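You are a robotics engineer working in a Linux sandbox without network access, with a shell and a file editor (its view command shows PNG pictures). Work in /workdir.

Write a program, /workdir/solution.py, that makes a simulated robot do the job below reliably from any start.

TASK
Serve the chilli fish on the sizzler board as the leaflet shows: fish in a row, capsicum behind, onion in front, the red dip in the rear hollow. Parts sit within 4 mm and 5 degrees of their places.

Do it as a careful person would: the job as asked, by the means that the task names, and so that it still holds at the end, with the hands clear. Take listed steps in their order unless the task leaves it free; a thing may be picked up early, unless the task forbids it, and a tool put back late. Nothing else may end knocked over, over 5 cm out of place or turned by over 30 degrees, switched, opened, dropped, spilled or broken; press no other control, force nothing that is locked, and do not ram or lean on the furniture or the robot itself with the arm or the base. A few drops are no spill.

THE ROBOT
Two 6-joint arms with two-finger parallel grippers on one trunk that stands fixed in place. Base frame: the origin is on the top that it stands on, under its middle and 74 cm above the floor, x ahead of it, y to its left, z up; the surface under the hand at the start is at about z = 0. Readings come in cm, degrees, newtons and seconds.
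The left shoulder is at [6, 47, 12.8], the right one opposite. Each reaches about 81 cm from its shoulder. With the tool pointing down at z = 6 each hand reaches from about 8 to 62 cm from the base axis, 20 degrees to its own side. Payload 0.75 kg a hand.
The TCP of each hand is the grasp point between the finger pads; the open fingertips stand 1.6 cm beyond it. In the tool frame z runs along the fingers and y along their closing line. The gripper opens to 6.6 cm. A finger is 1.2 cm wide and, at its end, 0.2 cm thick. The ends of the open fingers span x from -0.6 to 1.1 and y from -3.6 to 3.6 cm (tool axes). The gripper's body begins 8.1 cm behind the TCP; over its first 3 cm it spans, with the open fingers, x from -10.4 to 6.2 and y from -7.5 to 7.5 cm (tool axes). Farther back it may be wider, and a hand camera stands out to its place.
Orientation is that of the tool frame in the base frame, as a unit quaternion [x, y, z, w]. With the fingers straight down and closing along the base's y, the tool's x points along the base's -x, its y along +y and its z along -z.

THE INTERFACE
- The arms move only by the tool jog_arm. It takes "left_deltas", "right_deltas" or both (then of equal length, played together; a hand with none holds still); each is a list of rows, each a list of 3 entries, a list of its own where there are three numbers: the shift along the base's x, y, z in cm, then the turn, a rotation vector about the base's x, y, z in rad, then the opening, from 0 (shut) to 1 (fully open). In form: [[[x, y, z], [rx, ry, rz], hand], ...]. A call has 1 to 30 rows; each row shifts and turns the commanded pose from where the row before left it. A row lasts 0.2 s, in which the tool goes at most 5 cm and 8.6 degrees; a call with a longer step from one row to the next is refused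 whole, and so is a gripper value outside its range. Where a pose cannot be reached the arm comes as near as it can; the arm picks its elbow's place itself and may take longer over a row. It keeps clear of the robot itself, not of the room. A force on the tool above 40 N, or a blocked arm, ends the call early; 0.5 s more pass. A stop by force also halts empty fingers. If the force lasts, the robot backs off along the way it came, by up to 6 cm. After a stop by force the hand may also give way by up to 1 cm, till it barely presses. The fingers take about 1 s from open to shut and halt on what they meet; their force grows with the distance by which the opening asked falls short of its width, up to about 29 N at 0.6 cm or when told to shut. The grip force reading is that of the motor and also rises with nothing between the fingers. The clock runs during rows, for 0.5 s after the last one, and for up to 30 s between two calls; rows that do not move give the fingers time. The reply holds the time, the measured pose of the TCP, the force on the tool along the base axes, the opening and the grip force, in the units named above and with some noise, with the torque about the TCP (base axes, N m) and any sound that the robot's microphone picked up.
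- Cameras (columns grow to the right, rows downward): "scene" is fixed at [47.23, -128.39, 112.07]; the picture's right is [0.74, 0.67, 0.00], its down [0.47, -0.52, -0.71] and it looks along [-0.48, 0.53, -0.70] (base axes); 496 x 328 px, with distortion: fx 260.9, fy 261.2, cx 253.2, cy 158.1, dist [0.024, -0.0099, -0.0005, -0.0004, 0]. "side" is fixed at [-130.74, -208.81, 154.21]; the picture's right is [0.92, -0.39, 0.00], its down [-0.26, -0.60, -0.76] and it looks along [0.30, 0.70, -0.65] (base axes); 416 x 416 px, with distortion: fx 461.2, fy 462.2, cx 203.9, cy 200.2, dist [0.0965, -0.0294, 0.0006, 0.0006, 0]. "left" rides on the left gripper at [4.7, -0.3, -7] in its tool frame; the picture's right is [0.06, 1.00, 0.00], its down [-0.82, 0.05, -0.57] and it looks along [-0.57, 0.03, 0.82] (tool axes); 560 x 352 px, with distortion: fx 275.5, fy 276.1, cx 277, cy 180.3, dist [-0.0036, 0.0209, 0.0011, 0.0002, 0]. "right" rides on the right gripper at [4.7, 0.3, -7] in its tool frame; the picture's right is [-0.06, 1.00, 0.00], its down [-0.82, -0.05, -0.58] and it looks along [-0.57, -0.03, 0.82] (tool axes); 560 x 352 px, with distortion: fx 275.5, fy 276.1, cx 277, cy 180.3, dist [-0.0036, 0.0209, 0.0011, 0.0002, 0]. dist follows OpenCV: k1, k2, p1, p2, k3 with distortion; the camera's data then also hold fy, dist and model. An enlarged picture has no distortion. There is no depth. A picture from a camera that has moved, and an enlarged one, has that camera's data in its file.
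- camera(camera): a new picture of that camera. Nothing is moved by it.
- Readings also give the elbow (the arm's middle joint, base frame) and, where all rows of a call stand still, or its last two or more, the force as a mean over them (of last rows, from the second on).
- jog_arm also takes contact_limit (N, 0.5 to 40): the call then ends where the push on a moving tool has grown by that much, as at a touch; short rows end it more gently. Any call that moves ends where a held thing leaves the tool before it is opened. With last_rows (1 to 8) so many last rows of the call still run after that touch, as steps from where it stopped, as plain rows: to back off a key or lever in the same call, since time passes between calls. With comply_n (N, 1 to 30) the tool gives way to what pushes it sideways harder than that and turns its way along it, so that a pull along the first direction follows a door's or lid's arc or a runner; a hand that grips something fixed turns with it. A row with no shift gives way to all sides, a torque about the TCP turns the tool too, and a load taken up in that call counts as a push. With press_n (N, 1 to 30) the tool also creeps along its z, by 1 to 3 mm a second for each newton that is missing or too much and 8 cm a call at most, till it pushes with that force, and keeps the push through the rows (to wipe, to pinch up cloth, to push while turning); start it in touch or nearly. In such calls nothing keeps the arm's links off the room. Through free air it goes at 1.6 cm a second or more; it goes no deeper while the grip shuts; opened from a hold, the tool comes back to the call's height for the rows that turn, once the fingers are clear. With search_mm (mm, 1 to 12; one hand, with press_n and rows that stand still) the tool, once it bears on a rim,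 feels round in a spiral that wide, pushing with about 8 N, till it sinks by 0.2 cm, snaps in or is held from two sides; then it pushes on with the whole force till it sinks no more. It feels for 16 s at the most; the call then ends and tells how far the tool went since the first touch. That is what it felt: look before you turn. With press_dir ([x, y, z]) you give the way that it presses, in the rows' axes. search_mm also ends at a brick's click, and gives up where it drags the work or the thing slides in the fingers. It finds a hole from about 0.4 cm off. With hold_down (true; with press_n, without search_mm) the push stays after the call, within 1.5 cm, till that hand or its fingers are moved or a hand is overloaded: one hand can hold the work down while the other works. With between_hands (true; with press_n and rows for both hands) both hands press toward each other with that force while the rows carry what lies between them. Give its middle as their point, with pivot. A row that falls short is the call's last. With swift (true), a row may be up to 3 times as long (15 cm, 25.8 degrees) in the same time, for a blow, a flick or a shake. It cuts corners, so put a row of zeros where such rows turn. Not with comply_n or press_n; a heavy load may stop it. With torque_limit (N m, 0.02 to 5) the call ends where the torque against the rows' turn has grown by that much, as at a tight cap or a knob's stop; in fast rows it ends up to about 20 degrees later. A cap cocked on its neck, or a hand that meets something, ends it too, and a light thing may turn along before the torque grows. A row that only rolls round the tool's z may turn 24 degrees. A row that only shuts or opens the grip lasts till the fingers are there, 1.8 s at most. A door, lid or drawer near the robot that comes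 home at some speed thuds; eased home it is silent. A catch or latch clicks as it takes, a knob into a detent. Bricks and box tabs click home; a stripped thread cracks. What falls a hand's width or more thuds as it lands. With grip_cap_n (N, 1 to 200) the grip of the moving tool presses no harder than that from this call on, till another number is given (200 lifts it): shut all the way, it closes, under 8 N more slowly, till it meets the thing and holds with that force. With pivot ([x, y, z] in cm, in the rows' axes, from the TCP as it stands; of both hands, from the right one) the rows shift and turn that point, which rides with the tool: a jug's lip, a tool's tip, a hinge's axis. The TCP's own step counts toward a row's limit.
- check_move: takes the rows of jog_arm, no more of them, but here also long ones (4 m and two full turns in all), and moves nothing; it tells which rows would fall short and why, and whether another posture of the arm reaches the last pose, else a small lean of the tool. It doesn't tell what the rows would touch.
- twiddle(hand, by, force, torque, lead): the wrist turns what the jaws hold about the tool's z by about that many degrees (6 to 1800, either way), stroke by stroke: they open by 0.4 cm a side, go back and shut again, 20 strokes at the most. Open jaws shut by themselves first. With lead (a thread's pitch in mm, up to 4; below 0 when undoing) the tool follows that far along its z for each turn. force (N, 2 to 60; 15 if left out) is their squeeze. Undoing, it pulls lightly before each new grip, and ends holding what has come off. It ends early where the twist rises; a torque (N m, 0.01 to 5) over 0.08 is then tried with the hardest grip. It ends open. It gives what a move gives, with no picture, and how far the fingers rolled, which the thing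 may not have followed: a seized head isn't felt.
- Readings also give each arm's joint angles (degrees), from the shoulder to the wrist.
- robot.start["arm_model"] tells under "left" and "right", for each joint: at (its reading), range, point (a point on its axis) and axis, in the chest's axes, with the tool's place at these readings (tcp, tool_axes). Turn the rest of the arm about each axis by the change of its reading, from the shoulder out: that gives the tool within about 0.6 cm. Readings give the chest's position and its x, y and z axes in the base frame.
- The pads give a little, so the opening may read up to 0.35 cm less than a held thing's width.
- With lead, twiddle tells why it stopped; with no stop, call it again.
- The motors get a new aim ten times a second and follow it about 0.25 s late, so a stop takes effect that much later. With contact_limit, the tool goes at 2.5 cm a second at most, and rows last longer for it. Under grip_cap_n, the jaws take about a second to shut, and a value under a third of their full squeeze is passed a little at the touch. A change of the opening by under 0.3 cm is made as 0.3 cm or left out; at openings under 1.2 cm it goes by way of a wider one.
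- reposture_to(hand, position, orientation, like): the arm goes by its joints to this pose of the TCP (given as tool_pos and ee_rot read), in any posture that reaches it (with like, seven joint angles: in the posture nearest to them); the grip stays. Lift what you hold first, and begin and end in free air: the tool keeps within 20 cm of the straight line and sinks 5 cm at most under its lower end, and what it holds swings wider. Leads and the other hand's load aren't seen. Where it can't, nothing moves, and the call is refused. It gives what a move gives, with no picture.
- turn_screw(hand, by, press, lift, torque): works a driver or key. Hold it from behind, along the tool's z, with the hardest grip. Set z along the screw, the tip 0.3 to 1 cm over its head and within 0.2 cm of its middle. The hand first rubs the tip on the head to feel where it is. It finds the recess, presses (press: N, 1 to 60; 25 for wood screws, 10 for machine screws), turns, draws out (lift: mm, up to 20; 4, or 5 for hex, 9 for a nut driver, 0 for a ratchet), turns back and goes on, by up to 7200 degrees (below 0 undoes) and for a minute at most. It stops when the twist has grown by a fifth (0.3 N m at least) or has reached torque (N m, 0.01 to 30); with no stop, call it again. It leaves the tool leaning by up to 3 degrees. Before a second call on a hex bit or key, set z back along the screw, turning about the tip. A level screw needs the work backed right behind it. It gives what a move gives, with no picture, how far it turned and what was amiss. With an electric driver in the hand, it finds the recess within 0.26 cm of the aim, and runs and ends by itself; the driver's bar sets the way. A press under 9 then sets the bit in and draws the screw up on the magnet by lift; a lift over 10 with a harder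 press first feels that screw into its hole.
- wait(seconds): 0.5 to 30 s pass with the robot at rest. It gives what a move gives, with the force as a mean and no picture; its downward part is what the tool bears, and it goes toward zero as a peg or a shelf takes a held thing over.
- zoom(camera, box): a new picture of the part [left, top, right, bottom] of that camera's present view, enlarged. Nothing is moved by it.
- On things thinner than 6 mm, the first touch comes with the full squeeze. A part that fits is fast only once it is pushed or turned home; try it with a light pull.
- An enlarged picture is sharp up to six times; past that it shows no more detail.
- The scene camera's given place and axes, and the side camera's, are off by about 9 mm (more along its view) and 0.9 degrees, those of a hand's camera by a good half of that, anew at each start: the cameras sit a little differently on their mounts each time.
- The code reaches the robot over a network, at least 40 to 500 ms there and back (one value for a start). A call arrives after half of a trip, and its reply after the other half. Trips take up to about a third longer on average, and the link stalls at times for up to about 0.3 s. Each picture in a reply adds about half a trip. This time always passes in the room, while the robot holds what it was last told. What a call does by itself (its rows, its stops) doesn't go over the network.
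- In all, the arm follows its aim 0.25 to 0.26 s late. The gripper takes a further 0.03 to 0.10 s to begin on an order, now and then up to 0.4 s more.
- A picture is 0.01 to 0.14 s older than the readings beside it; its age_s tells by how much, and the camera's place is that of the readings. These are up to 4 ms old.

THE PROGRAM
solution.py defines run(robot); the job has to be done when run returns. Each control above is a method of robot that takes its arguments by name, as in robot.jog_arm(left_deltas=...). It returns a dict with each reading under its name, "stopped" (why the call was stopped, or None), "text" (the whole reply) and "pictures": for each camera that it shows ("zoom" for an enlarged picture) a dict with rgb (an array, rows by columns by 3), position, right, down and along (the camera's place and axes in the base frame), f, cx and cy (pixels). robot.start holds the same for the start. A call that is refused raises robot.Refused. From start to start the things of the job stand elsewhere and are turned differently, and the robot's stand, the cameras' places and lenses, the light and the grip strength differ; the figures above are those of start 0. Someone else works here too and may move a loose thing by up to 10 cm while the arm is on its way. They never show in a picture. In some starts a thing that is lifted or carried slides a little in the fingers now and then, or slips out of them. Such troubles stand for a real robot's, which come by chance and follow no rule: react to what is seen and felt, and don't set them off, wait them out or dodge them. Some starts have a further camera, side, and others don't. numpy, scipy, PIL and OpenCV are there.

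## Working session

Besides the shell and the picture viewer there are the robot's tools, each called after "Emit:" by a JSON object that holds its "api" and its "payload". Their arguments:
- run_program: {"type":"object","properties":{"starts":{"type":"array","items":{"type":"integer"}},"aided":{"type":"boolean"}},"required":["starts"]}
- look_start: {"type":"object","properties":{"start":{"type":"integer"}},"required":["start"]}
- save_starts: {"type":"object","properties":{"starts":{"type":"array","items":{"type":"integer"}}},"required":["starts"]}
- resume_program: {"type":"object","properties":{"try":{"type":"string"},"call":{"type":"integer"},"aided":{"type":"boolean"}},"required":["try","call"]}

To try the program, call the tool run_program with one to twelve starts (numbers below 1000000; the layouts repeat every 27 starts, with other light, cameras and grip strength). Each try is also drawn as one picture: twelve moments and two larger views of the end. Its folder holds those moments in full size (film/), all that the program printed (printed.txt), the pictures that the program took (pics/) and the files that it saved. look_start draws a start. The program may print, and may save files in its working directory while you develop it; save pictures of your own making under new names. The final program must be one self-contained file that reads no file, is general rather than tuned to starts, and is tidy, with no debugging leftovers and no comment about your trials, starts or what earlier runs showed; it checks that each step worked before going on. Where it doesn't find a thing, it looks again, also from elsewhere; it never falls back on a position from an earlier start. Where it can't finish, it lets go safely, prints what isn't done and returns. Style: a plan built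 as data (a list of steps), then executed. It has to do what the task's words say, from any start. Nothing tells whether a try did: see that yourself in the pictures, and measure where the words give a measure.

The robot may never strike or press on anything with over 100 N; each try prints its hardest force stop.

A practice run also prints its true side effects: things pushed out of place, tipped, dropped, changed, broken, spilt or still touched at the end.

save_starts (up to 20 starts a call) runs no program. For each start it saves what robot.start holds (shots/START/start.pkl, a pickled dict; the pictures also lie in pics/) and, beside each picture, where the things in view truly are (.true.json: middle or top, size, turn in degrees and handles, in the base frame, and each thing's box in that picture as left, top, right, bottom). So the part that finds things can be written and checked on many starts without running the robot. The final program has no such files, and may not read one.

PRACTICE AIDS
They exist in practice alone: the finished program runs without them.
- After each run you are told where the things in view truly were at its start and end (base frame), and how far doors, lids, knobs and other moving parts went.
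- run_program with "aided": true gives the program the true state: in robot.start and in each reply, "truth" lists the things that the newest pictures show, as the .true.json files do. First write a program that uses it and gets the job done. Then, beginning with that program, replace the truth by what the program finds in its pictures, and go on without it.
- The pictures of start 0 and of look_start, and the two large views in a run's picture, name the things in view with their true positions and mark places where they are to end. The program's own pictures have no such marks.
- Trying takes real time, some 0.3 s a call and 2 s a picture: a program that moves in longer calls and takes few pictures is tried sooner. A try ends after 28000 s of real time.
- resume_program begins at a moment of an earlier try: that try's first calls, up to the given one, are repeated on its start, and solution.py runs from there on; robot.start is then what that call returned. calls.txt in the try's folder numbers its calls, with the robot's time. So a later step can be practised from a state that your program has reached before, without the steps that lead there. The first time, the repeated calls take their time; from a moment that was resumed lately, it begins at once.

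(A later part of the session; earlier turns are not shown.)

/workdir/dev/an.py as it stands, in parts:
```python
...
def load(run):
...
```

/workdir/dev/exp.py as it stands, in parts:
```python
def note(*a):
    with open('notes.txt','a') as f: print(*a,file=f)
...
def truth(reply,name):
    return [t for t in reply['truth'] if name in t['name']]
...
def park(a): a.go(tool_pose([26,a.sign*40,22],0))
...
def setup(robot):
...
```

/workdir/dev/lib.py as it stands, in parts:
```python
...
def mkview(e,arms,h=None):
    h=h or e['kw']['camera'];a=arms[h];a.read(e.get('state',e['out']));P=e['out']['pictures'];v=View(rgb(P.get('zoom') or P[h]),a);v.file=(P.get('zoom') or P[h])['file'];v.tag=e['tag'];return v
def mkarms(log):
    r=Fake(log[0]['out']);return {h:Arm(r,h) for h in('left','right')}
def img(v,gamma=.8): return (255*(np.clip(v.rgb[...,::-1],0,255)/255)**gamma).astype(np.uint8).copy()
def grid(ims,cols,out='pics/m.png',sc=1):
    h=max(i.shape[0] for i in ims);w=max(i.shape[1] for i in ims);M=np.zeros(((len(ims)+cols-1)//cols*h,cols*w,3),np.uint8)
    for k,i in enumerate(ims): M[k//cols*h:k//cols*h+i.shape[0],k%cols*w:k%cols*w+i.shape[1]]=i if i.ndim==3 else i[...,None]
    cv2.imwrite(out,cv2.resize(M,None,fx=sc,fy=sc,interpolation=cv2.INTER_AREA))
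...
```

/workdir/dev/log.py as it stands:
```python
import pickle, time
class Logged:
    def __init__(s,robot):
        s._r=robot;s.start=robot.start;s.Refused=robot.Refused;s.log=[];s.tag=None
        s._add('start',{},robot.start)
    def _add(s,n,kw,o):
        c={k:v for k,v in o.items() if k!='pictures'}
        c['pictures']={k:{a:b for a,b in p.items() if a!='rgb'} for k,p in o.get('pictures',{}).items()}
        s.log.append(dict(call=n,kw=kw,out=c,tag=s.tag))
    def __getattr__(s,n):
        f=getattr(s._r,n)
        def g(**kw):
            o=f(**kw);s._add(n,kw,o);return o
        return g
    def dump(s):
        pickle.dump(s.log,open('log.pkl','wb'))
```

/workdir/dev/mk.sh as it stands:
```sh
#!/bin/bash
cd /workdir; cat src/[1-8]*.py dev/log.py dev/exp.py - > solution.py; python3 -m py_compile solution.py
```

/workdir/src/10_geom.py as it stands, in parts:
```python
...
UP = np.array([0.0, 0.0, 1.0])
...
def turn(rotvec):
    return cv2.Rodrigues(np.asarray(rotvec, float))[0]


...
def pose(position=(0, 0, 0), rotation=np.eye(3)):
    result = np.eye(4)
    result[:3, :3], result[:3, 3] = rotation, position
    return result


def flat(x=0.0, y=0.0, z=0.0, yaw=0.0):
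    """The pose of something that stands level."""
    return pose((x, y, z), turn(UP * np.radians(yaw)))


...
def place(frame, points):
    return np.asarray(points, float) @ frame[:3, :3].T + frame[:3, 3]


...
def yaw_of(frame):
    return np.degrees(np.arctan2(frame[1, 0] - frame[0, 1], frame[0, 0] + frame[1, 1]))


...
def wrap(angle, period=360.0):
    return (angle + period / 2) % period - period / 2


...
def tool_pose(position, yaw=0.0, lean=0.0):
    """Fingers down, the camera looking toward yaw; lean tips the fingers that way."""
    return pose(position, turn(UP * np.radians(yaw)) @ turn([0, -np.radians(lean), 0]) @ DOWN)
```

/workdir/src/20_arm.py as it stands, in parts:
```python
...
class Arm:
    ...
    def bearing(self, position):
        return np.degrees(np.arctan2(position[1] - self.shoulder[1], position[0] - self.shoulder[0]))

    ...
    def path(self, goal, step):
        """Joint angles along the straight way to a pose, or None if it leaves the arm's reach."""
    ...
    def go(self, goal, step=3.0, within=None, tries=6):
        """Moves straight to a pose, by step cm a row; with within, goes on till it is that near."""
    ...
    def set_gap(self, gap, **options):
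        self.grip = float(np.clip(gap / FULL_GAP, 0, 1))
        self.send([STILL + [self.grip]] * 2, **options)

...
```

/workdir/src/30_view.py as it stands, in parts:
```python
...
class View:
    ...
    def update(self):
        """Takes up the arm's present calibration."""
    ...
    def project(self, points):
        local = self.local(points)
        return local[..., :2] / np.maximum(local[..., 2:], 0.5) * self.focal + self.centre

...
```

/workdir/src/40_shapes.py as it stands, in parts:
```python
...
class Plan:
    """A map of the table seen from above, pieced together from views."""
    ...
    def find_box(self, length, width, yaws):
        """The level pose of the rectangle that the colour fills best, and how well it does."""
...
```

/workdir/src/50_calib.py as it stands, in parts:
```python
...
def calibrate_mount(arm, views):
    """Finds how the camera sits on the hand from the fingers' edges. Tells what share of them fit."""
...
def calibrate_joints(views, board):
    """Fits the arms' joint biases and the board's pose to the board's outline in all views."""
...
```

View /workdir/pics/m1.png

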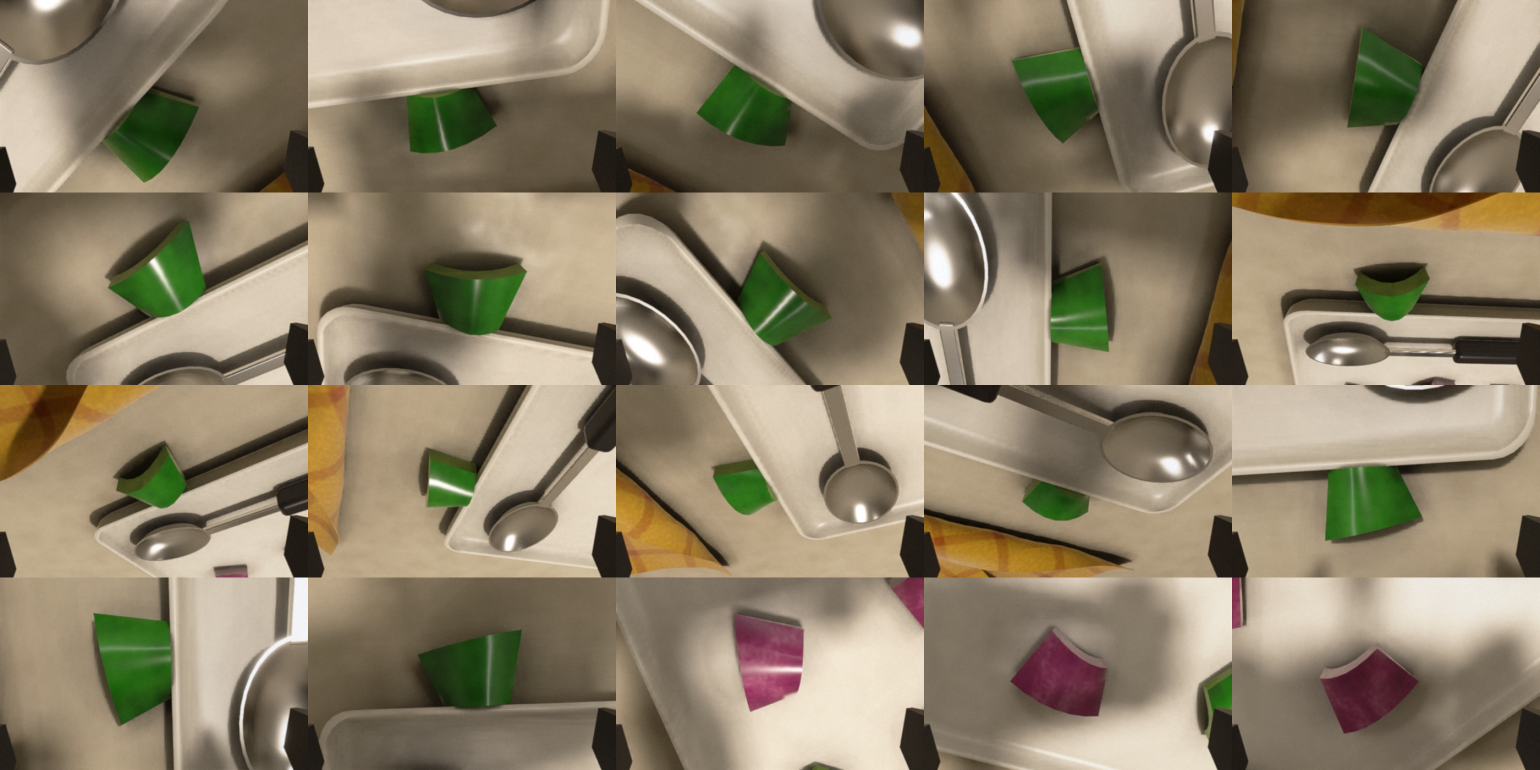

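View /workdir/pics/m2.png

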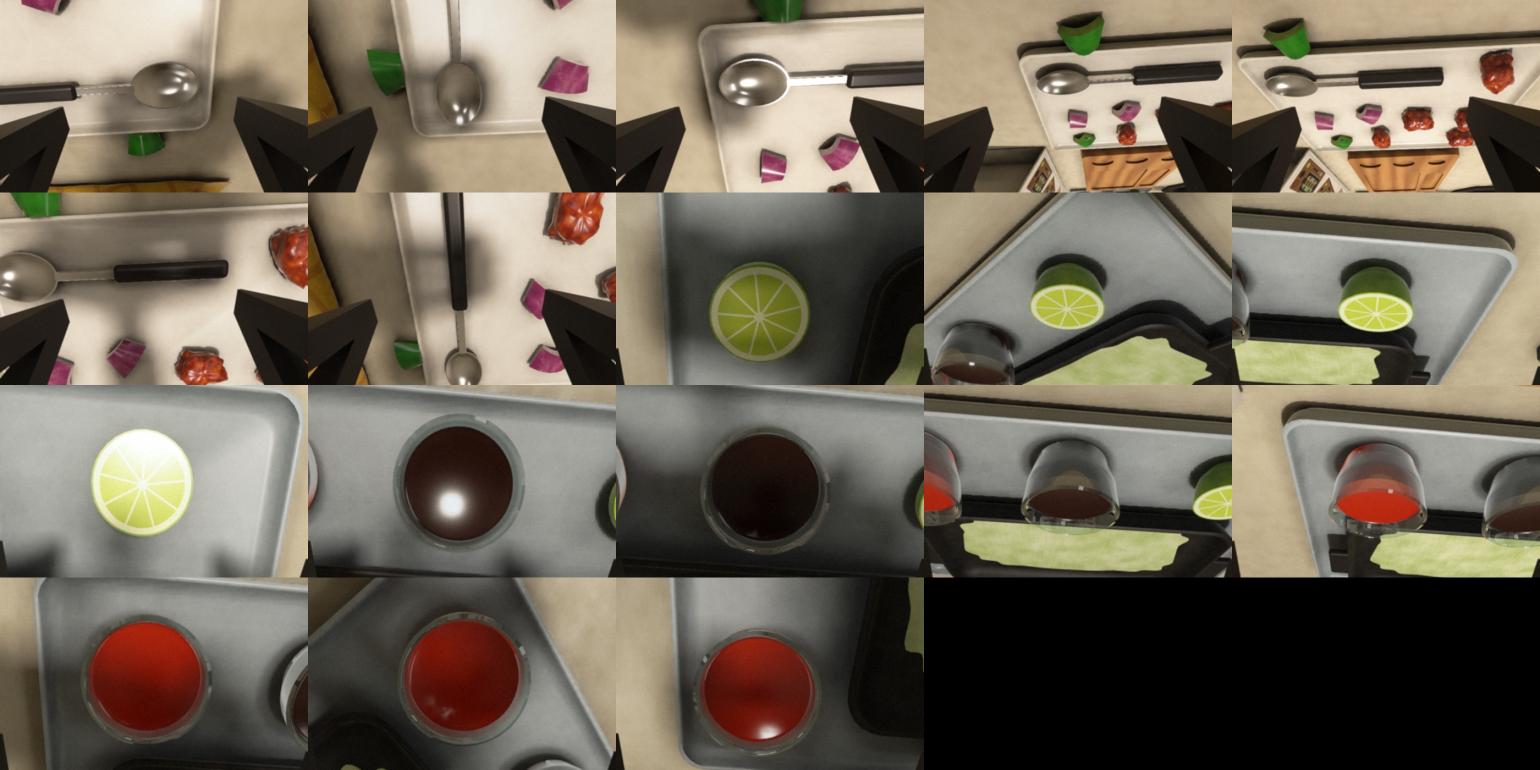

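View /workdir/pics/m3.png

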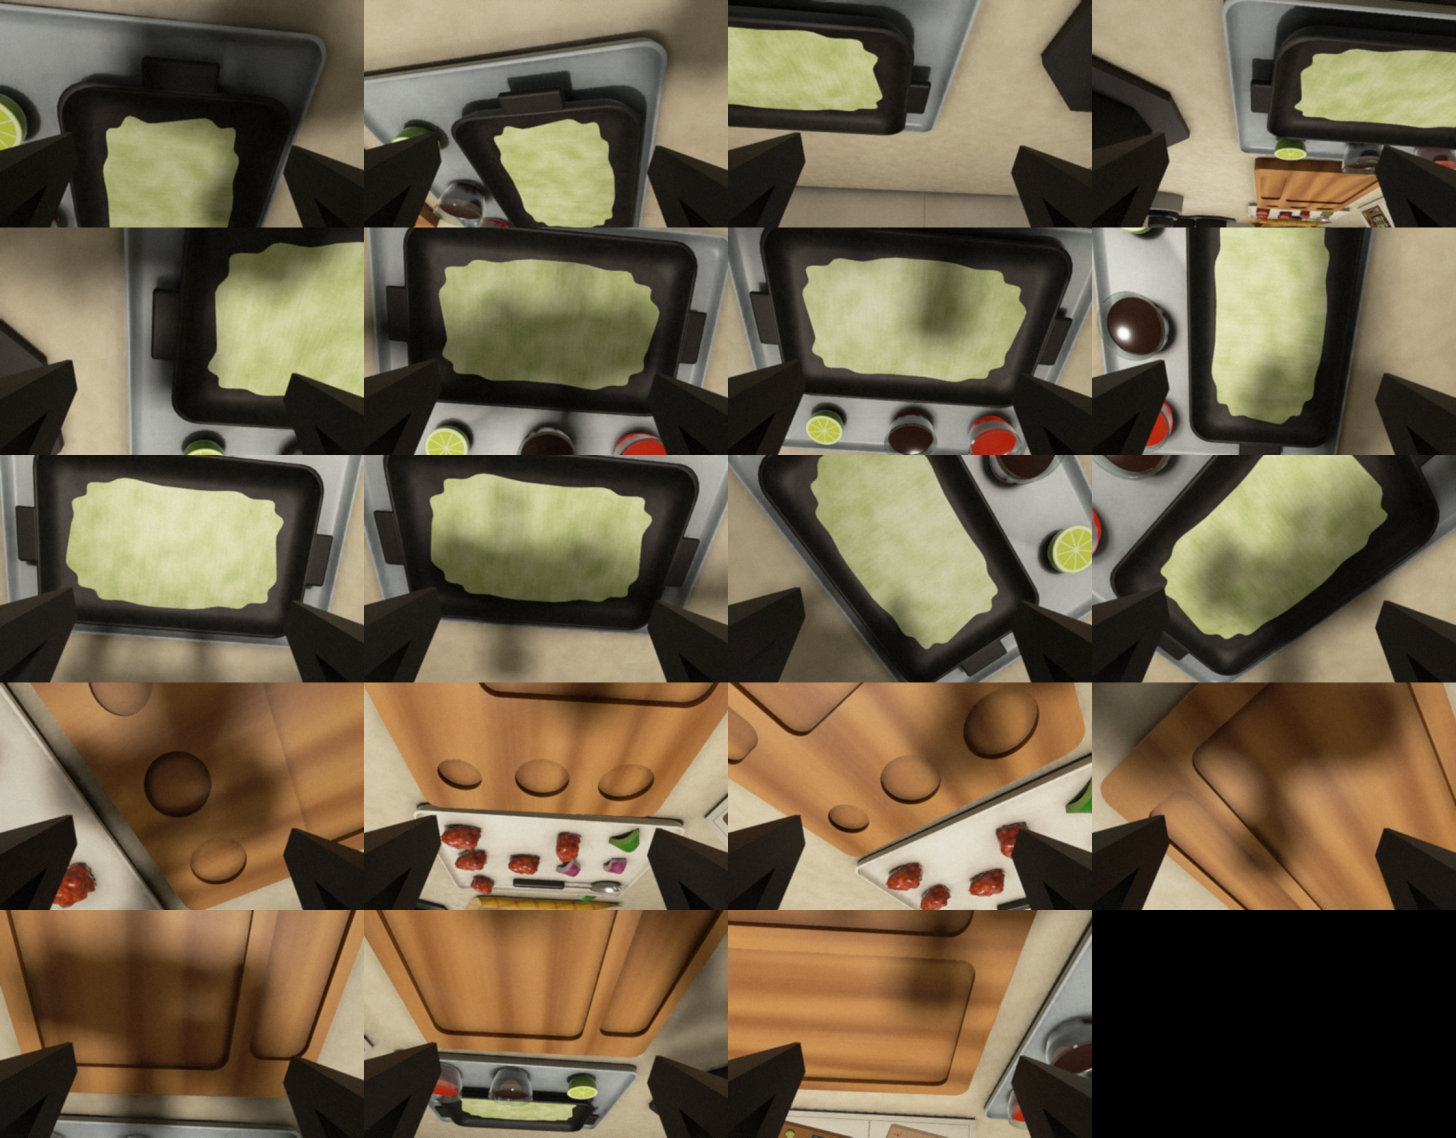

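```bash
cd /workdir; cat > dev/b1.py <<'E'
from lib import *
log=load('runs/009_start25')
for t in log[0]['out']['truth']: print(t)
zs=[e for e in log if e['call']=='zoom' and e['tag']=='dish']
print(zs[0]['out'].keys()); print(zs[0]['out']['truth'][:2])
grid([cv2.resize((255*(cv2.imread(zs[k]['out']['pictures']['zoom']['file'])/255)**.5).astype(np.uint8),None,fx=1.3,fy=1.3) for k in (0,1,2,3)],2)
E
python3 dev/b1.py
```

```text
{'name': 'wooden sizzler board', 'centre': [35.7, 17.0, 1.0], 'size': [36.6, 22.0, 2.0], 'yaw': -88.0, 'tilt': 0, 'foot_top_z': [0.0, 2.0]}
{'name': 'black sizzler dish', 'centre': [37.3, 54.8, 1.4], 'size': [26.6, 14.5, 2.0], 'yaw': 0.0, 'tilt': 0, 'foot_top_z': [0.4, 2.4]}
{'name': 'glazed chilli fish piece', 'centre': [27.0, -8.3, 1.6], 'size': [4.6, 3.1, 2.4], 'yaw': -10.0, 'tilt': 0, 'foot_top_z': [0.4, 2.9]}
{'name': 'glazed chilli fish piece', 'centre': [27.2, -14.7, 1.6], 'size': [4.6, 3.1, 2.4], 'yaw': 15.0, 'tilt': 0, 'foot_top_z': [0.4, 2.9]}
{'name': 'glazed chilli fish piece', 'centre': [27.4, -24.0, 1.6], 'size': [4.6, 3.1, 2.4], 'yaw': -64.0, 'tilt': 0, 'foot_top_z': [0.4, 2.9]}
{'name': 'glazed chilli fish piece', 'centre': [39.9, -9.3, 1.6], 'size': [4.6, 3.1, 2.4], 'yaw': 93.0, 'tilt': 0, 'foot_top_z': [0.4, 2.9]}
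{'name': 'glazed chilli fish piece', 'centre': [34.5, -15.0, 1.6], 'size': [4.6, 3.1, 2.4], 'yaw': -5.0, 'tilt': 0, 'foot_top_z': [0.4, 2.9]}
{'name': 'capsicum chunk', 'centre': [46.8, -7.5, 1.3], 'size': [3.8, 2.5, 1.7], 'yaw': 38.0, 'tilt': 0, 'foot_top_z': [0.4, 2.1]}
{'name': 'capsicum chunk', 'centre': [46.6, -28.6, 0.9], 'size': [3.8, 2.5, 1.7], 'yaw': -173.0, 'tilt': 0, 'foot_top_z': [0.0, 1.7]}
{'name': 'red onion chunk', 'centre': [41.2, -16.3, 1.3], 'size': [3.8, 2.5, 1.7], 'yaw': 51.0, 'tilt': 0, 'foot_top_z': [0.4, 2.1]}
{'name': 'red onion chunk', 'centre': [47.5, -14.5, 1.3], 'size': [3.8, 2.5, 1.7], 'yaw': -100.0, 'tilt': 0, 'foot_top_z': [0.4, 2.1]}
{'name': 'glass of chilli dip', 'centre': [47.0, 43.3, 2.1], 'size': [5.6, 5.6, 3.4], 'yaw': -90.0, 'tilt': 0, 'foot_top_z': [0.4, 3.8]}
{'name': 'glass of soy dip', 'centre': [38.0, 43.3, 2.1], 'size': [5.6, 5.6, 3.4], 'yaw': -90.0, 'tilt': 0, 'foot_top_z': [0.4, 3.8]}
{'name': 'lime half', 'centre': [28.7, 43.4, 1.5], 'size': [4.0, 4.0, 2.1], 'yaw': -90.0, 'tilt': 0, 'foot_top_z': [0.4, 2.5]}
{'name': 'black handled serving spoon', 'centre': [42.0, -23.3, 1.1], 'size': [18.8, 3.8, 1.4], 'yaw': -180.0, 'tilt': 0, 'foot_top_z': [0.4, 1.8]}
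{'name': 'white food tray', 'centre': [37.5, -15.5, 0.7], 'size': [24.0, 30.0, 1.3], 'yaw': -90.0, 'tilt': 0, 'foot_top_z': [0.0, 1.3]}
dict_keys(['stopped', 'text', '1.55 times; it has an f, cx and cy of its own', 'truth', 'pictures'])
[{'name': 'wooden sizzler board', 'centre': [35.7, 17.0, 1.0], 'size': [36.6, 22.0, 2.0], 'yaw': -88.0, 'tilt': 0, 'foot_top_z': [0.0, 2.0]}, {'name': 'black sizzler dish', 'centre': [37.3, 54.8, 1.4], 'size': [26.6, 14.5, 2.0], 'yaw': 0.0, 'tilt': 0, 'foot_top_z': [0.4, 2.4]}]
```

View /workdir/pics/m.png

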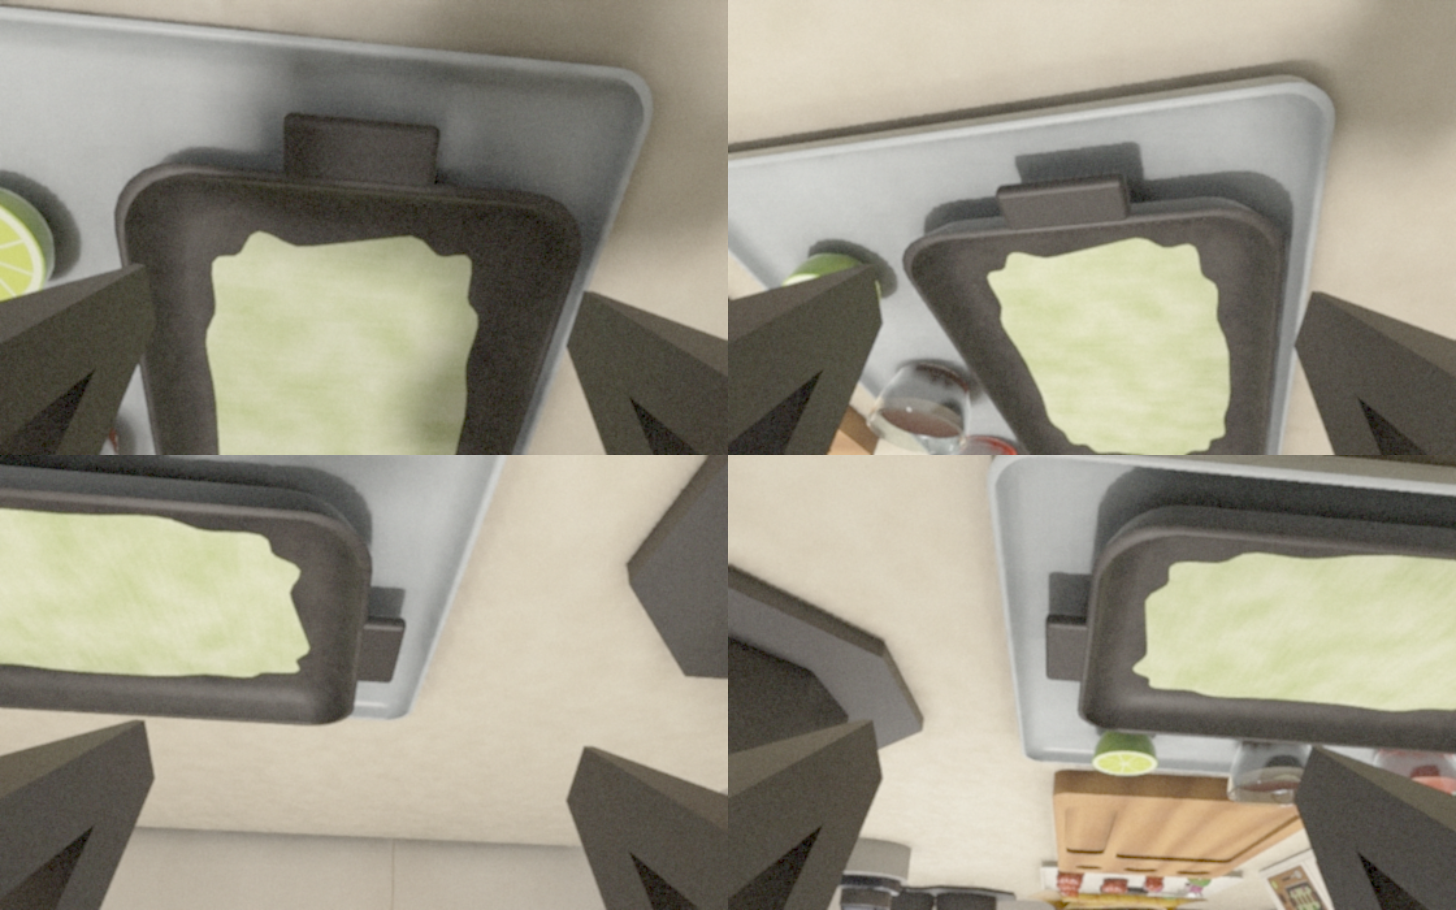

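```bash
cd /workdir; cat >> dev/lib.py <<'E'
def recal(run):
    """arms calibrated offline + all views (cached calibration)"""
    import os
    log=load(run);arms=mkarms(log)
    E=[e for e in log[1:] if e['call'] in('camera','zoom') and e['kw']['camera'] in arms]
    V=[mkview(e,arms) for e in E]
    f=run+'/cal.pkl'
    if not os.path.exists(f):
        C=[v for v in V if v.tag in('survey','calib',None)]
        for a in arms.values(): calibrate_mount(a,[v for v in C if v.arm is a][:4])
        for v in C: v.update()
        b,sc=Plan(C,'wood',2).find_box(36.6,22,range(-120,-59,3))
        b,sh=calibrate_joints(C,b)
        pickle.dump(({h:(a.mount,a.bias) for h,a in arms.items()},b),open(f,'wb'))
    c,b=pickle.load(open(f,'rb'))
    for h,a in arms.items(): a.mount,a.bias=c[h]
    for v,e in zip(V,E): v.update();v.e=e
    return log,arms,V,b
def topview(v,frame,hx,hy,z,s=30,gamma=.7):
    x,y=np.meshgrid(np.arange(-hx,hx,1/s),-np.arange(-hy,hy,1/s))
    P=place(frame,np.stack([x,y,0*x+z],-1));uv=v.project(P).astype(np.float32)
    return cv2.remap(img(v,gamma),uv[...,0],uv[...,1],cv2.INTER_CUBIC)
def tpose(t,foot=False): return flat(*t['centre'][:2],t['foot_top_z'][0] if foot else t['centre'][2],t['yaw'])
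E
cat > dev/b1.py <<'E'
from lib import *
log,arms,V,b=recal('runs/009_start25')
D=[v for v in V if v.tag=='dish']
ims=[topview(D[k],flat(37.3,54.8,0,0),15,9,.85,25) for k in(5,6,8,9)]
lf=cv2.imread('pics/leaflet.png');M=np.float32([[25/40,0,-(14.5*40)*25/40+15*25],[0,25/40,-(9.4*40)*25/40+9*25]])
ims.append((255*(cv2.warpAffine(lf,M,(750,450))/255)**.6).astype(np.uint8));ims.append(ims[-1][::-1,::-1])
grid(ims,2)
E
python3 dev/b1.py; python3 - <<'E'
import pickle,json,glob
for n in range(27):
    out=[]
    for f in glob.glob(f'/workdir/shots/{n}/**/*scene.true.json',recursive=True):
        T=json.load(open(f)); T=T if isinstance(T,list) else T.get('things',T)
        for t in T:
            if any(k in t['name'] for k in('dish','board','tray','spoon')): out.append((t['name'].split()[-1],t['centre'][:2],t['yaw']))
    print(n,out)
E
```

```text
0 [('board', [36.5, 14.7], -90.0), ('dish', [37.8, 53.8], 4.0), ('spoon', [42.3, -29.8], -178.0), ('tray', [37.5, -22.2], -88.0)]
1 [('board', [33.7, 3.3], -92.0), ('dish', [38.5, 41.8], 0.0), ('spoon', [43.1, -39.4], -180.0), ('tray', [38.5, -31.6], -90.0)]
2 [('board', [35.5, 7.4], -93.0), ('dish', [39.2, 48.6], -3.0), ('spoon', [43.3, -37.5], -178.0), ('tray', [38.6, -29.8], -88.0)]
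3 [('board', [36.2, 8.1], -89.0), ('dish', [37.4, 48.6], -4.0), ('spoon', [42.0, -33.3], 180.0), ('tray', [37.5, -25.5], -90.0)]
4 [('board', [36.3, 2.2], -87.0), ('dish', [36.6, 42.7], -2.0), ('spoon', [43.0, -40.1], -177.0), ('tray', [38.1, -32.6], -87.0)]
5 [('board', [36.1, 8.1], -87.0), ('dish', [38.2, 49.4], -10.0), ('spoon', [43.2, -36.3], 179.0), ('tray', [38.8, -28.5], -91.0)]
6 [('board', [31.6, -1.9], -94.0), ('dish', [33.0, 36.9], 1.0), ('spoon', [38.2, -45.3], -179.0), ('tray', [33.6, -37.6], -89.0)]
7 [('board', [35.9, -1.6], -92.0), ('dish', [36.6, 36.8], 1.0), ('spoon', [42.0, -43.3], -180.0), ('tray', [37.5, -35.5], -90.0)]
8 [('board', [30.1, -2.9], -92.0), ('dish', [33.6, 38.7], -10.0), ('spoon', [37.0, -43.3], -180.0), ('tray', [32.5, -35.5], -90.0)]
9 [('board', [35.2, 3.7], -85.0), ('dish', [38.6, 45.0], -11.0), ('spoon', [47.7, -43.7], 179.0), ('tray', [37.5, -30.5], -90.0)]
10 [('board', [34.1, 13.7], -85.0), ('dish', [38.6, 52.3], 0.0), ('spoon', [41.2, -28.0], 179.0), ('tray', [36.9, -20.1], -91.0)]
11 [('board', [35.4, 7.9], -96.0), ('dish', [36.5, 48.3], 7.0), ('spoon', [42.0, -33.3], -180.0), ('tray', [37.5, -25.5], -90.0)]
12 [('board', [35.8, 9.0], -87.0), ('dish', [39.7, 49.1], -4.0), ('spoon', [41.5, -34.6], 179.0), ('tray', [37.1, -26.7], -91.0)]
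13 [('board', [30.8, -2.3], -84.0), ('dish', [32.6, 38.3], -9.0), ('spoon', [37.0, -43.3], -180.0)]
14 [('board', [35.5, 8.8], -88.0), ('dish', [37.5, 45.1], 0.0), ('spoon', [42.9, -34.7], -177.0), ('tray', [38.1, -27.1], -87.0)]
15 [('board', [35.6, 13.5], -91.0), ('dish', [38.2, 54.9], -3.0), ('spoon', [41.8, -31.4], 178.0), ('tray', [37.5, -23.5], -92.0)]
16 [('board', [33.8, 3.0], -97.0), ('dish', [37.5, 40.1], 0.0), ('spoon', [42.0, -38.3], -180.0), ('tray', [37.5, -30.5], -90.0)]
17 [('board', [35.3, 8.0], -82.0), ('dish', [37.2, 48.5], 6.0), ('spoon', [43.3, -35.0], -177.0), ('tray', [38.4, -27.5], -87.0)]
18 [('board', [35.0, 7.4], -88.0), ('dish', [38.0, 47.3], 0.0), ('spoon', [42.0, -33.3], -180.0), ('tray', [37.5, -25.5], -90.0)]
19 [('board', [34.8, 3.5], -88.0), ('dish', [37.5, 40.1], 0.0), ('spoon', [42.0, -37.2], -179.0), ('tray', [37.4, -29.5], -89.0)]
20 [('board', [29.3, -0.5], -91.0), ('dish', [32.0, 35.8], 2.0), ('spoon', [36.7, -48.0], 178.0), ('tray', [32.5, -40.0], -92.0)]
21 [('board', [38.3, 3.0], -88.0), ('dish', [36.6, 42.4], -1.0), ('spoon', [42.0, -38.3], -180.0), ('tray', [37.5, -30.5], -90.0)]
22 [('board', [34.3, 8.1], -92.0), ('dish', [37.5, 45.1], 0.0), ('spoon', [41.2, -37.1], 179.0), ('tray', [36.8, -29.3], -91.0)]
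23 [('board', [35.0, 3.7], -95.0), ('dish', [38.2, 42.6], 2.0), ('spoon', [42.0, -38.3], -180.0), ('tray', [37.5, -30.5], -90.0)]
24 [('board', [33.9, 12.8], -92.0), ('dish', [37.5, 50.1], 0.0), ('spoon', [42.0, -28.3], -180.0), ('tray', [37.5, -20.5], -90.0)]
25 [('board', [35.7, 17.0], -88.0), ('dish', [37.3, 54.8], 0.0), ('spoon', [42.0, -23.3], -180.0), ('tray', [37.5, -15.5], -90.0)]
26 [('board', [36.2, 13.8], -88.0), ('dish', [37.6, 52.1], -4.0), ('spoon', [44.6, -33.4], 161.0), ('tray', [38.3, -23.0], -84.0)]
```

View /workdir/pics/m.png

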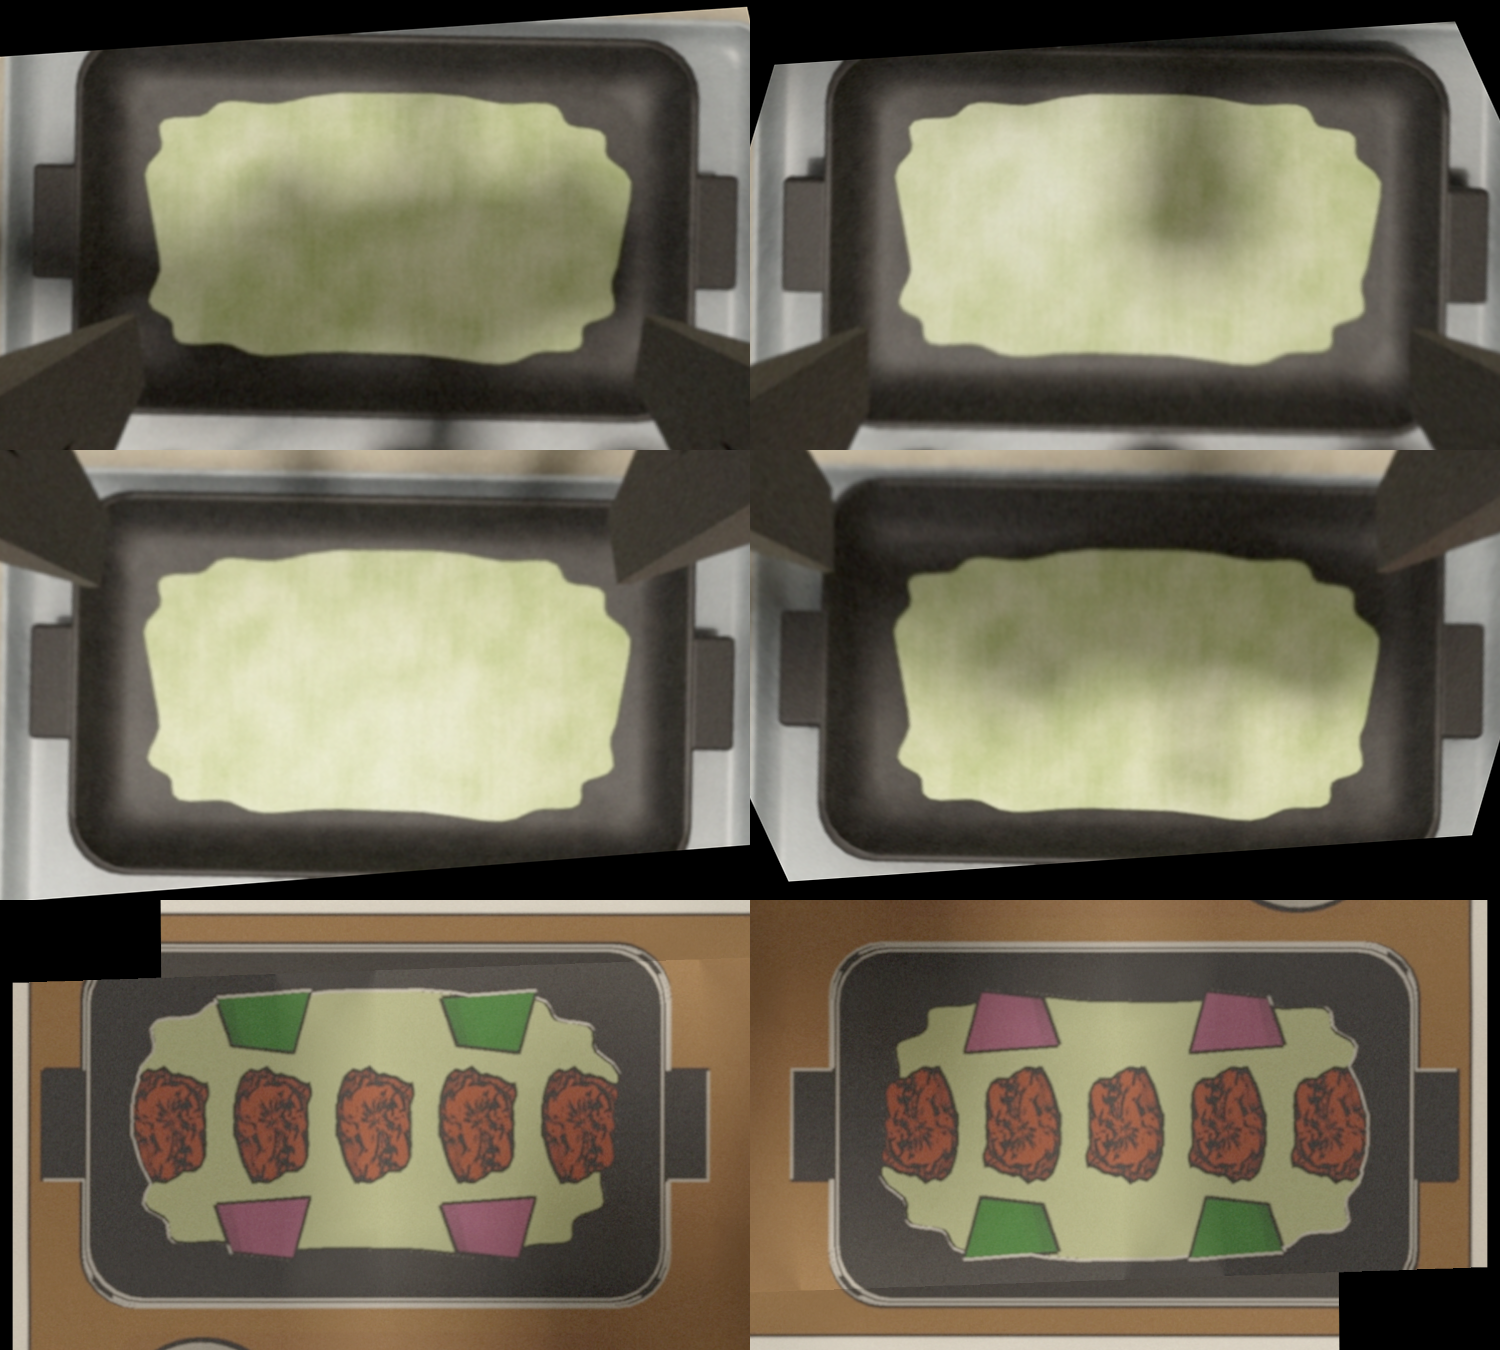

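```bash
cd /workdir; cat >> dev/exp.py <<'E'
def tip_pose(p,yaw,lean=0,roll=0):
    R=tool_pose(UP,yaw,lean)[:3,:3]@turn([np.radians(roll),0,0]);return pose(np.array(p,float)-R@[.3,0,1.6],R)
def show(robot,a,name,label,near=None):
    r=robot.camera(camera=a.side);T=truth(r,name)
    p=place(a.pose,[.3,0,1.6])
    T=sorted(T,key=lambda t:np.linalg.norm(np.array(t['centre'])-p))[:1]
    note(label,'tip',p,'gap',a.gap,'F',a.reply[a.side+'_finger_force'],a.force,a.reply[a.side+'_ft_torque'],[(t['centre'],t['yaw'],t['tilt'],t['foot_top_z'][0]) for t in T])
E
dev/mk.sh <<'E'
def main(robot):
    L,R,b,V=setup(robot)
    robot.tag='dish'
    T=truth(robot.camera(camera='scene'),'dish')[0];d=flat(*T['centre'][:2],0,T['yaw']);y0=T['yaw']
    p=place(d,[0.3,7.0,1.1])
    L.set_gap(1.8)
    L.go(tip_pose(p+UP*6,y0,8));L.go(tip_pose(p+UP*2,y0,8),1,.15);show(robot,L,'dish','above')
    L.go(tip_pose(p,y0,8),.5,.15,2);show(robot,L,'dish','down')
    L.set_gap(0);show(robot,L,'dish','shut')
    for h in(1,2,4,7):
        L.go(tip_pose(p+UP*h,y0,8),.5);show(robot,L,'dish','up%d'%h)
    robot.camera(camera='scene')
    q=place(b,[-4.5+.3,2.6+7.0,2.2]);y1=yaw_of(b)
    L.go(tip_pose(q+UP*6,y1,8),2);show(robot,L,'dish','over')
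    R.go(tool_pose([34,-14,10],80,30));robot.camera(camera='right')
    for h in(3,2,1,.5,0):
        L.go(tip_pose(q+UP*h,y1,8),.5,.2,2);show(robot,L,'dish','down%.1f'%h);robot.camera(camera='right')
    L.set_gap(1.8);show(robot,L,'dish','open')
    L.go(tip_pose(q+UP*6,y1,8),1);show(robot,L,'dish','away');park(L);park(R)
    note(place(b,[-4.5,2.6,0]),y1)
    def test(a,name,k,dyaw,gap,z,cap,dx=0,dy=0,to=None):
        robot.tag=name
        T=truth(robot.camera(camera='scene'),name)[k];note(T)
        y=T['yaw']+dyaw;c=place(flat(*T['centre'][:2],T['foot_top_z'][0],T['yaw']),[dx,dy,z]);y=a.bearing(c)+wrap(y-a.bearing(c),180)
        a.set_gap(gap)
        a.go(tip_pose(c+UP*6,y));a.go(tip_pose(c+UP*3,y),1,.15);show(robot,a,name,'above')
        a.go(tip_pose(c,y),.7,.15,2);show(robot,a,name,'down')
        a.set_gap(0,grip_cap_n=cap);show(robot,a,name,'shut')
        a.go(tip_pose(c+UP*5,y),1);show(robot,a,name,'up')
        a.go(tip_pose(c+UP*5+[-8,0,0],y+40),3);show(robot,a,name,'carried')
        if to is not None: c,y=to
        a.go(tip_pose(c+UP*5,y),3);a.go(tip_pose(c+UP*1,y),1,.15,2);show(robot,a,name,'back')
        a.go(tip_pose(c-UP*.1,y),.5);show(robot,a,name,'set')
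        a.set_gap(min(a.gap+.8,6.6));show(robot,a,name,'open')
        a.go(tip_pose(c+UP*6,y),1);show(robot,a,name,'away')
    test(R,'fish',0,0,4.6,.5,5)
    test(R,'fish',1,90,6,.5,5)
    test(R,'onion',0,0,4,.3,5)
    test(R,'capsicum',0,90,5.2,.2,5)
    test(R,'spoon',0,0,3,.25,15,-1.5)
    park(R)
    test(L,'soy',0,0,6.6,1.6,12,to=(place(b,[13.8,-.2,1.5+1.6]),-60))
    test(L,'lime',0,0,5.5,.7,5,to=(place(b,[13.8,-7,1.5+.7]),-60))
    park(L);robot.camera(camera='scene')
E
```

```text
(no output)
```

Emit:
{"api": "run_program", "payload": {"starts": [25], "aided": true}}

```text
start 25: the program crashed; ended at 149 s after 114 calls; force stops 1, the hardest at 42 N; side effects: chapati cloth on the floor; chapati cloth was pushed out of place; sz fish is still touched; picture: runs/010_start25/film.png
truly, at the start (base frame, cm): wooden sizzler board middle [35.7, 17.0, 1.0], turned -88.0 degrees; black sizzler dish middle [37.3, 54.8, 1.4], turned 0.0 degrees; glazed chilli fish piece middle [27.0, -8.3, 1.6], turned -10.0 degrees; glazed chilli fish piece middle [27.2, -14.7, 1.6], turned 15.0 degrees; glazed chilli fish piece middle [27.4, -24.0, 1.6], turned -64.0 degrees; glazed chilli fish piece middle [39.9, -9.3, 1.6], turned 93.0 degrees; glazed chilli fish piece middle [34.5, -15.0, 1.6], turned -5.0 degrees; capsicum chunk middle [46.8, -7.5, 1.3], turned 38.0 degrees; capsicum chunk middle [46.6, -28.6, 0.9], turned -173.0 degrees; red onion chunk middle [41.2, -16.3, 1.3], turned 51.0 degrees; red onion chunk middle [47.5, -14.5, 1.3], turned -100.0 degrees; glass of chilli dip middle [47.0, 43.3, 2.1], turned -90.0 degrees; glass of soy dip middle [38.0, 43.3, 2.1], turned -90.0 degrees; lime half middle [28.7, 43.4, 1.5],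 turned -90.0 degrees; black handled serving spoon middle [42.0, -23.3, 1.1], turned -180.0 degrees; white food tray middle [37.5, -15.5, 0.7], turned -90.0 degrees
truly, at the end (base frame, cm): wooden sizzler board middle [23.6, -8.9, 1.0], turned -95.0 degrees; black sizzler dish middle [38.3, 21.2, 2.2], turned -89.0 degrees; glazed chilli fish piece middle [21.5, -32.5, 1.6], turned -13.0 degrees; glazed chilli fish piece middle [21.3, -38.9, 1.6], turned 12.0 degrees; glazed chilli fish piece middle [21.9, -48.0, 1.9], turned -66.0 degrees; glazed chilli fish piece middle [34.2, -34.1, 1.6], turned 91.0 degrees; glazed chilli fish piece middle [28.6, -39.5, 1.6], turned -8.0 degrees; capsicum chunk middle [41.2, -32.6, 1.3], turned 36.0 degrees; capsicum chunk middle [40.6, -53.8, 0.9], turned -176.0 degrees; red onion chunk middle [35.2, -41.1, 1.3], turned 48.0 degrees; red onion chunk middle [41.6, -39.6, 1.3], turned -102.0 degrees; glass of chilli dip middle [27.3, 14.2, 2.1], turned 8.0 degrees; glass of soy dip middle [22.1, 16.5, 2.1], turned -70.0 degrees; lime half middle [18.3, 18.8, 1.5], turned -109.0 degrees; black handled serving spoon middle [35.7, -48.1, 1.1], turned 177.0 degrees; white food tray middle [31.7, -40.3, 0.7], turned -93.0 degrees
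Traceback (most recent call last):
  File "solution.py", line 545, in run
    try: main(robot)
         ~~~~^^^^^^^
  File "solution.py", line 620, in main
    test(R,'fish',0,0,4.6,.5,5)
    ~~~~^^^^^^^^^^^^^^^^^^^^^^^
  File "solution.py", line 616, in test
    a.go(tip_pose(c+UP*5,y),3);a.go(tip_pose(c+UP*1,y),1,.15,2);show(robot,a,name,'back')
                               ~~~~^^^^^^^^^^^^^^^^^^^^^^^^^^^^
  File "solution.py", line 229, in go
    raise Trouble("the %s arm was stopped (%s)" % (self.side, stopped))
<run_path>.Trouble: the right arm was stopped (stopped in row 3 (right hand): the force on the tool passed its limit at 42 N (the readings are from after the stop); the commanded pose is now the measured one)
```

```bash
cd /workdir; cat runs/010_start25/notes.txt; sed -n 45,120p runs/010_start25/calls.txt | cut -c1-150
```

```text
left 1.0
right 1.0
[35.2 17.2] -87.0 0.82986075
[35.64 16.79] -88.9717716137507 [1.   0.96 0.99 0.96 1.03 0.61 0.9  0.   0.93 1.   0.84 0.82 0.99 1.   1.   1.   1.   0.95 0.95 0.78 0.97 1.  ] [ 0.65 -0.12  0.22 -0.51 -0.97 -1.08] [-1.22 -0.05 -0.25  1.8   2.53  0.58]
above tip [37.73 61.89  3.23] gap 1.78 F 0.0 [-0.1  0.1  0.7] [-0.06, 0.04, 0.0] [([37.3, 54.8, 1.4], 0.0, 0, 0.4)]
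down tip [37.82 61.87  1.35] gap 1.78 F 0.3 [-0.1 -1.1 12.4] [0.18, 0.01, 0.04] [([37.3, 54.8, 1.4], 0.0, 0, 0.4)]
shut tip [37.74 62.07  1.34] gap 0.77 F 27.1 [ 0.   2.9 11.8] [-0.18, 0.12, 0.12] [([37.2, 55.5, 1.4], 0.0, 0, 0.4)]
up1 tip [37.6  61.69  1.58] gap 0.73 F 27.0 [ 0.7  2.1 -2.6] [-0.26, -0.1, 0.08] [([37.0, 55.1, 1.5], -1.0, 1, 0.4)]
up2 tip [37.61 61.5   2.97] gap 0.59 F 26.9 [-0.5 -1.5 -3.4] [-0.32, -0.05, 0.02] [([37.0, 55.0, 2.2], -1.0, 7, 0.3)]
up4 tip [37.63 61.76  5.17] gap 0.42 F 27.5 [-0.7 -1.  -3.6] [-0.22, -0.09, -0.04] [([37.1, 55.6, 3.2], -1.0, 17, 0.2)]
up7 tip [37.68 62.05  7.93] gap 0.38 F 26.8 [ 0.7 -0.4 -7.3] [0.35, -0.05, 0.0] [([37.2, 56.4, 4.9], 0.0, 27, 0.7)]
over tip [45.81 22.34  8.14] gap 0.42 F 26.9 [-1.9  7.3 -3.4] [0.13, -0.35, -0.13] [([40.0, 22.5, 4.7], -89.0, 29, -0.1)]
down3.0 tip [45.21 21.31  5.  ] gap 0.45 F 27.2 [3.6 7.1 3. ] [0.0, 0.27, -0.16] [([38.7, 21.5, 3.2], -89.0, 14, 0.2)]
down2.0 tip [44.95 20.86  4.14] gap 0.53 F 26.6 [ 0.4  4.9 -1.9] [0.01, 0.15, -0.13] [([38.3, 21.2, 2.8], -89.0, 11, 0.2)]
down1.0 tip [45.01 20.98  3.24] gap 0.59 F 27.0 [5.2 2.6 4.1] [0.11, 0.38, -0.09] [([38.2, 21.2, 2.3], -89.0, 7, 0.3)]
down0.5 tip [45.1  20.96  2.78] gap 0.63 F 27.7 [2.6 0.4 4.3] [0.12, 0.44, -0.08] [([38.3, 21.2, 2.2], -89.0, 4, 0.7)]
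down0.0 tip [45.22 20.95  2.4 ] gap 0.73 F 26.9 [ 2.2  0.2 15.3] [0.25, 0.39, -0.09] [([38.3, 21.2, 2.3], -89.0, 0, 1.3)]
open tip [45.22 20.95  2.41] gap 1.85 F 0.0 [ 0.  -0.1  0.1] [0.0, 0.08, 0.01] [([38.3, 21.2, 2.2], -89.0, 4, 0.8)]
away tip [44.87 21.17  6.93] gap 1.85 F 0.0 [-0.2 -0.2 -1.6] [-0.05, -0.05, -0.01] [([38.3, 21.2, 2.2], -89.0, 4, 0.8)]
[38.16 21.33  0.  ] -88.9717716137507
{'name': 'glazed chilli fish piece', 'centre': [21.2, -47.9, 1.6], 'size': [4.6, 3.1, 2.4], 'yaw': -67.0, 'tilt': 0, 'foot_top_z': [0.4, 2.9]}
above tip [ 21.13 -47.87   4.22] gap 4.58 F 0.0 [-0.8  0.7  2.3] [-0.02, 0.11, 0.0] [([21.2, -47.9, 1.6], -67.0, 0, 0.4)]
down tip [ 21.12 -47.87   4.19] gap 4.58 F 0.1 [ 0.3 -0.8  1.1] [0.01, 0.1, 0.01] [([21.2, -47.9, 1.6], -67.0, 0, 0.4)]
shut tip [ 21.11 -47.89   4.12] gap 0.0 F 0.1 [-0.6  0.3  1.3] [0.01, -0.01, 0.04] [([21.2, -47.9, 1.6], -67.0, 0, 0.4)]
up tip [ 21.53 -47.85   6.18] gap 0.0 F 0.0 [ 0.6 -0.4 -1.7] [-0.01, -0.11, 0.01] [([21.2, -47.9, 1.6], -67.0, 0, 0.4)]
carried tip [ 18.06 -47.83   6.3 ] gap 0.0 F 0.1 [ 2.3  0.4 -0.8] [-0.06, -0.11, 0.0] [([21.2, -47.9, 1.6], -67.0, 0, 0.4)]
45 68.0 s jog_arm
46 68.8 s camera
47 70.5 s jog_arm
48 73.4 s jog_arm
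49 75.0 s jog_arm
50 75.2 s camera
51 77.1 s jog_arm
52 78.2 s jog_arm
53 78.3 s camera
54 79.6 s jog_arm
55 79.8 s camera
56 81.1 s jog_arm
57 81.2 s camera
58 83.0 s jog_arm
59 83.1 s camera
60 85.0 s jog_arm
61 85.2 s camera
62 87.3 s jog_arm
63 87.5 s camera
64 87.7 s camera
65 92.8 s jog_arm
66 92.9 s camera
67 97.7 s jog_arm
68 97.8 s camera
69 100.2 s jog_arm
70 101.4 s jog_arm
71 101.5 s camera
72 101.8 s camera
73 103.1 s jog_arm
74 104.1 s jog_arm
75 104.3 s camera
76 104.5 s camera
77 106.0 s jog_arm
78 106.2 s camera
79 106.4 s camera
80 107.7 s jog_arm
81 107.8 s camera
82 108.0 s camera
83 109.4 s jog_arm
84 110.4 s jog_arm
85 110.6 s camera
86 110.8 s camera
87 113.0 s jog_arm
88 113.1 s camera
89 115.2 s jog_arm
90 115.3 s camera
91 119.7 s jog_arm
92 124.3 s jog_arm
93 124.5 s camera
94 125.8 s jog_arm
95 129.1 s jog_arm
96 130.5 s jog_arm
97 131.4 s jog_arm
98 132.2 s jog_arm
99 133.1 s jog_arm
100 133.9 s jog_arm
101 134.8 s jog_arm
102 134.9 s camera
103 135.9 s jog_arm
104 136.7 s jog_arm
105 136.9 s camera
106 140.6 s jog_arm
107 140.7 s camera
108 142.1 s jog_arm
109 142.2 s camera
110 143.7 s jog_arm
111 143.9 s camera
112 145.6 s jog_arm
113 147.3 s jog_arm
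114 148.6 s jog_arm
```

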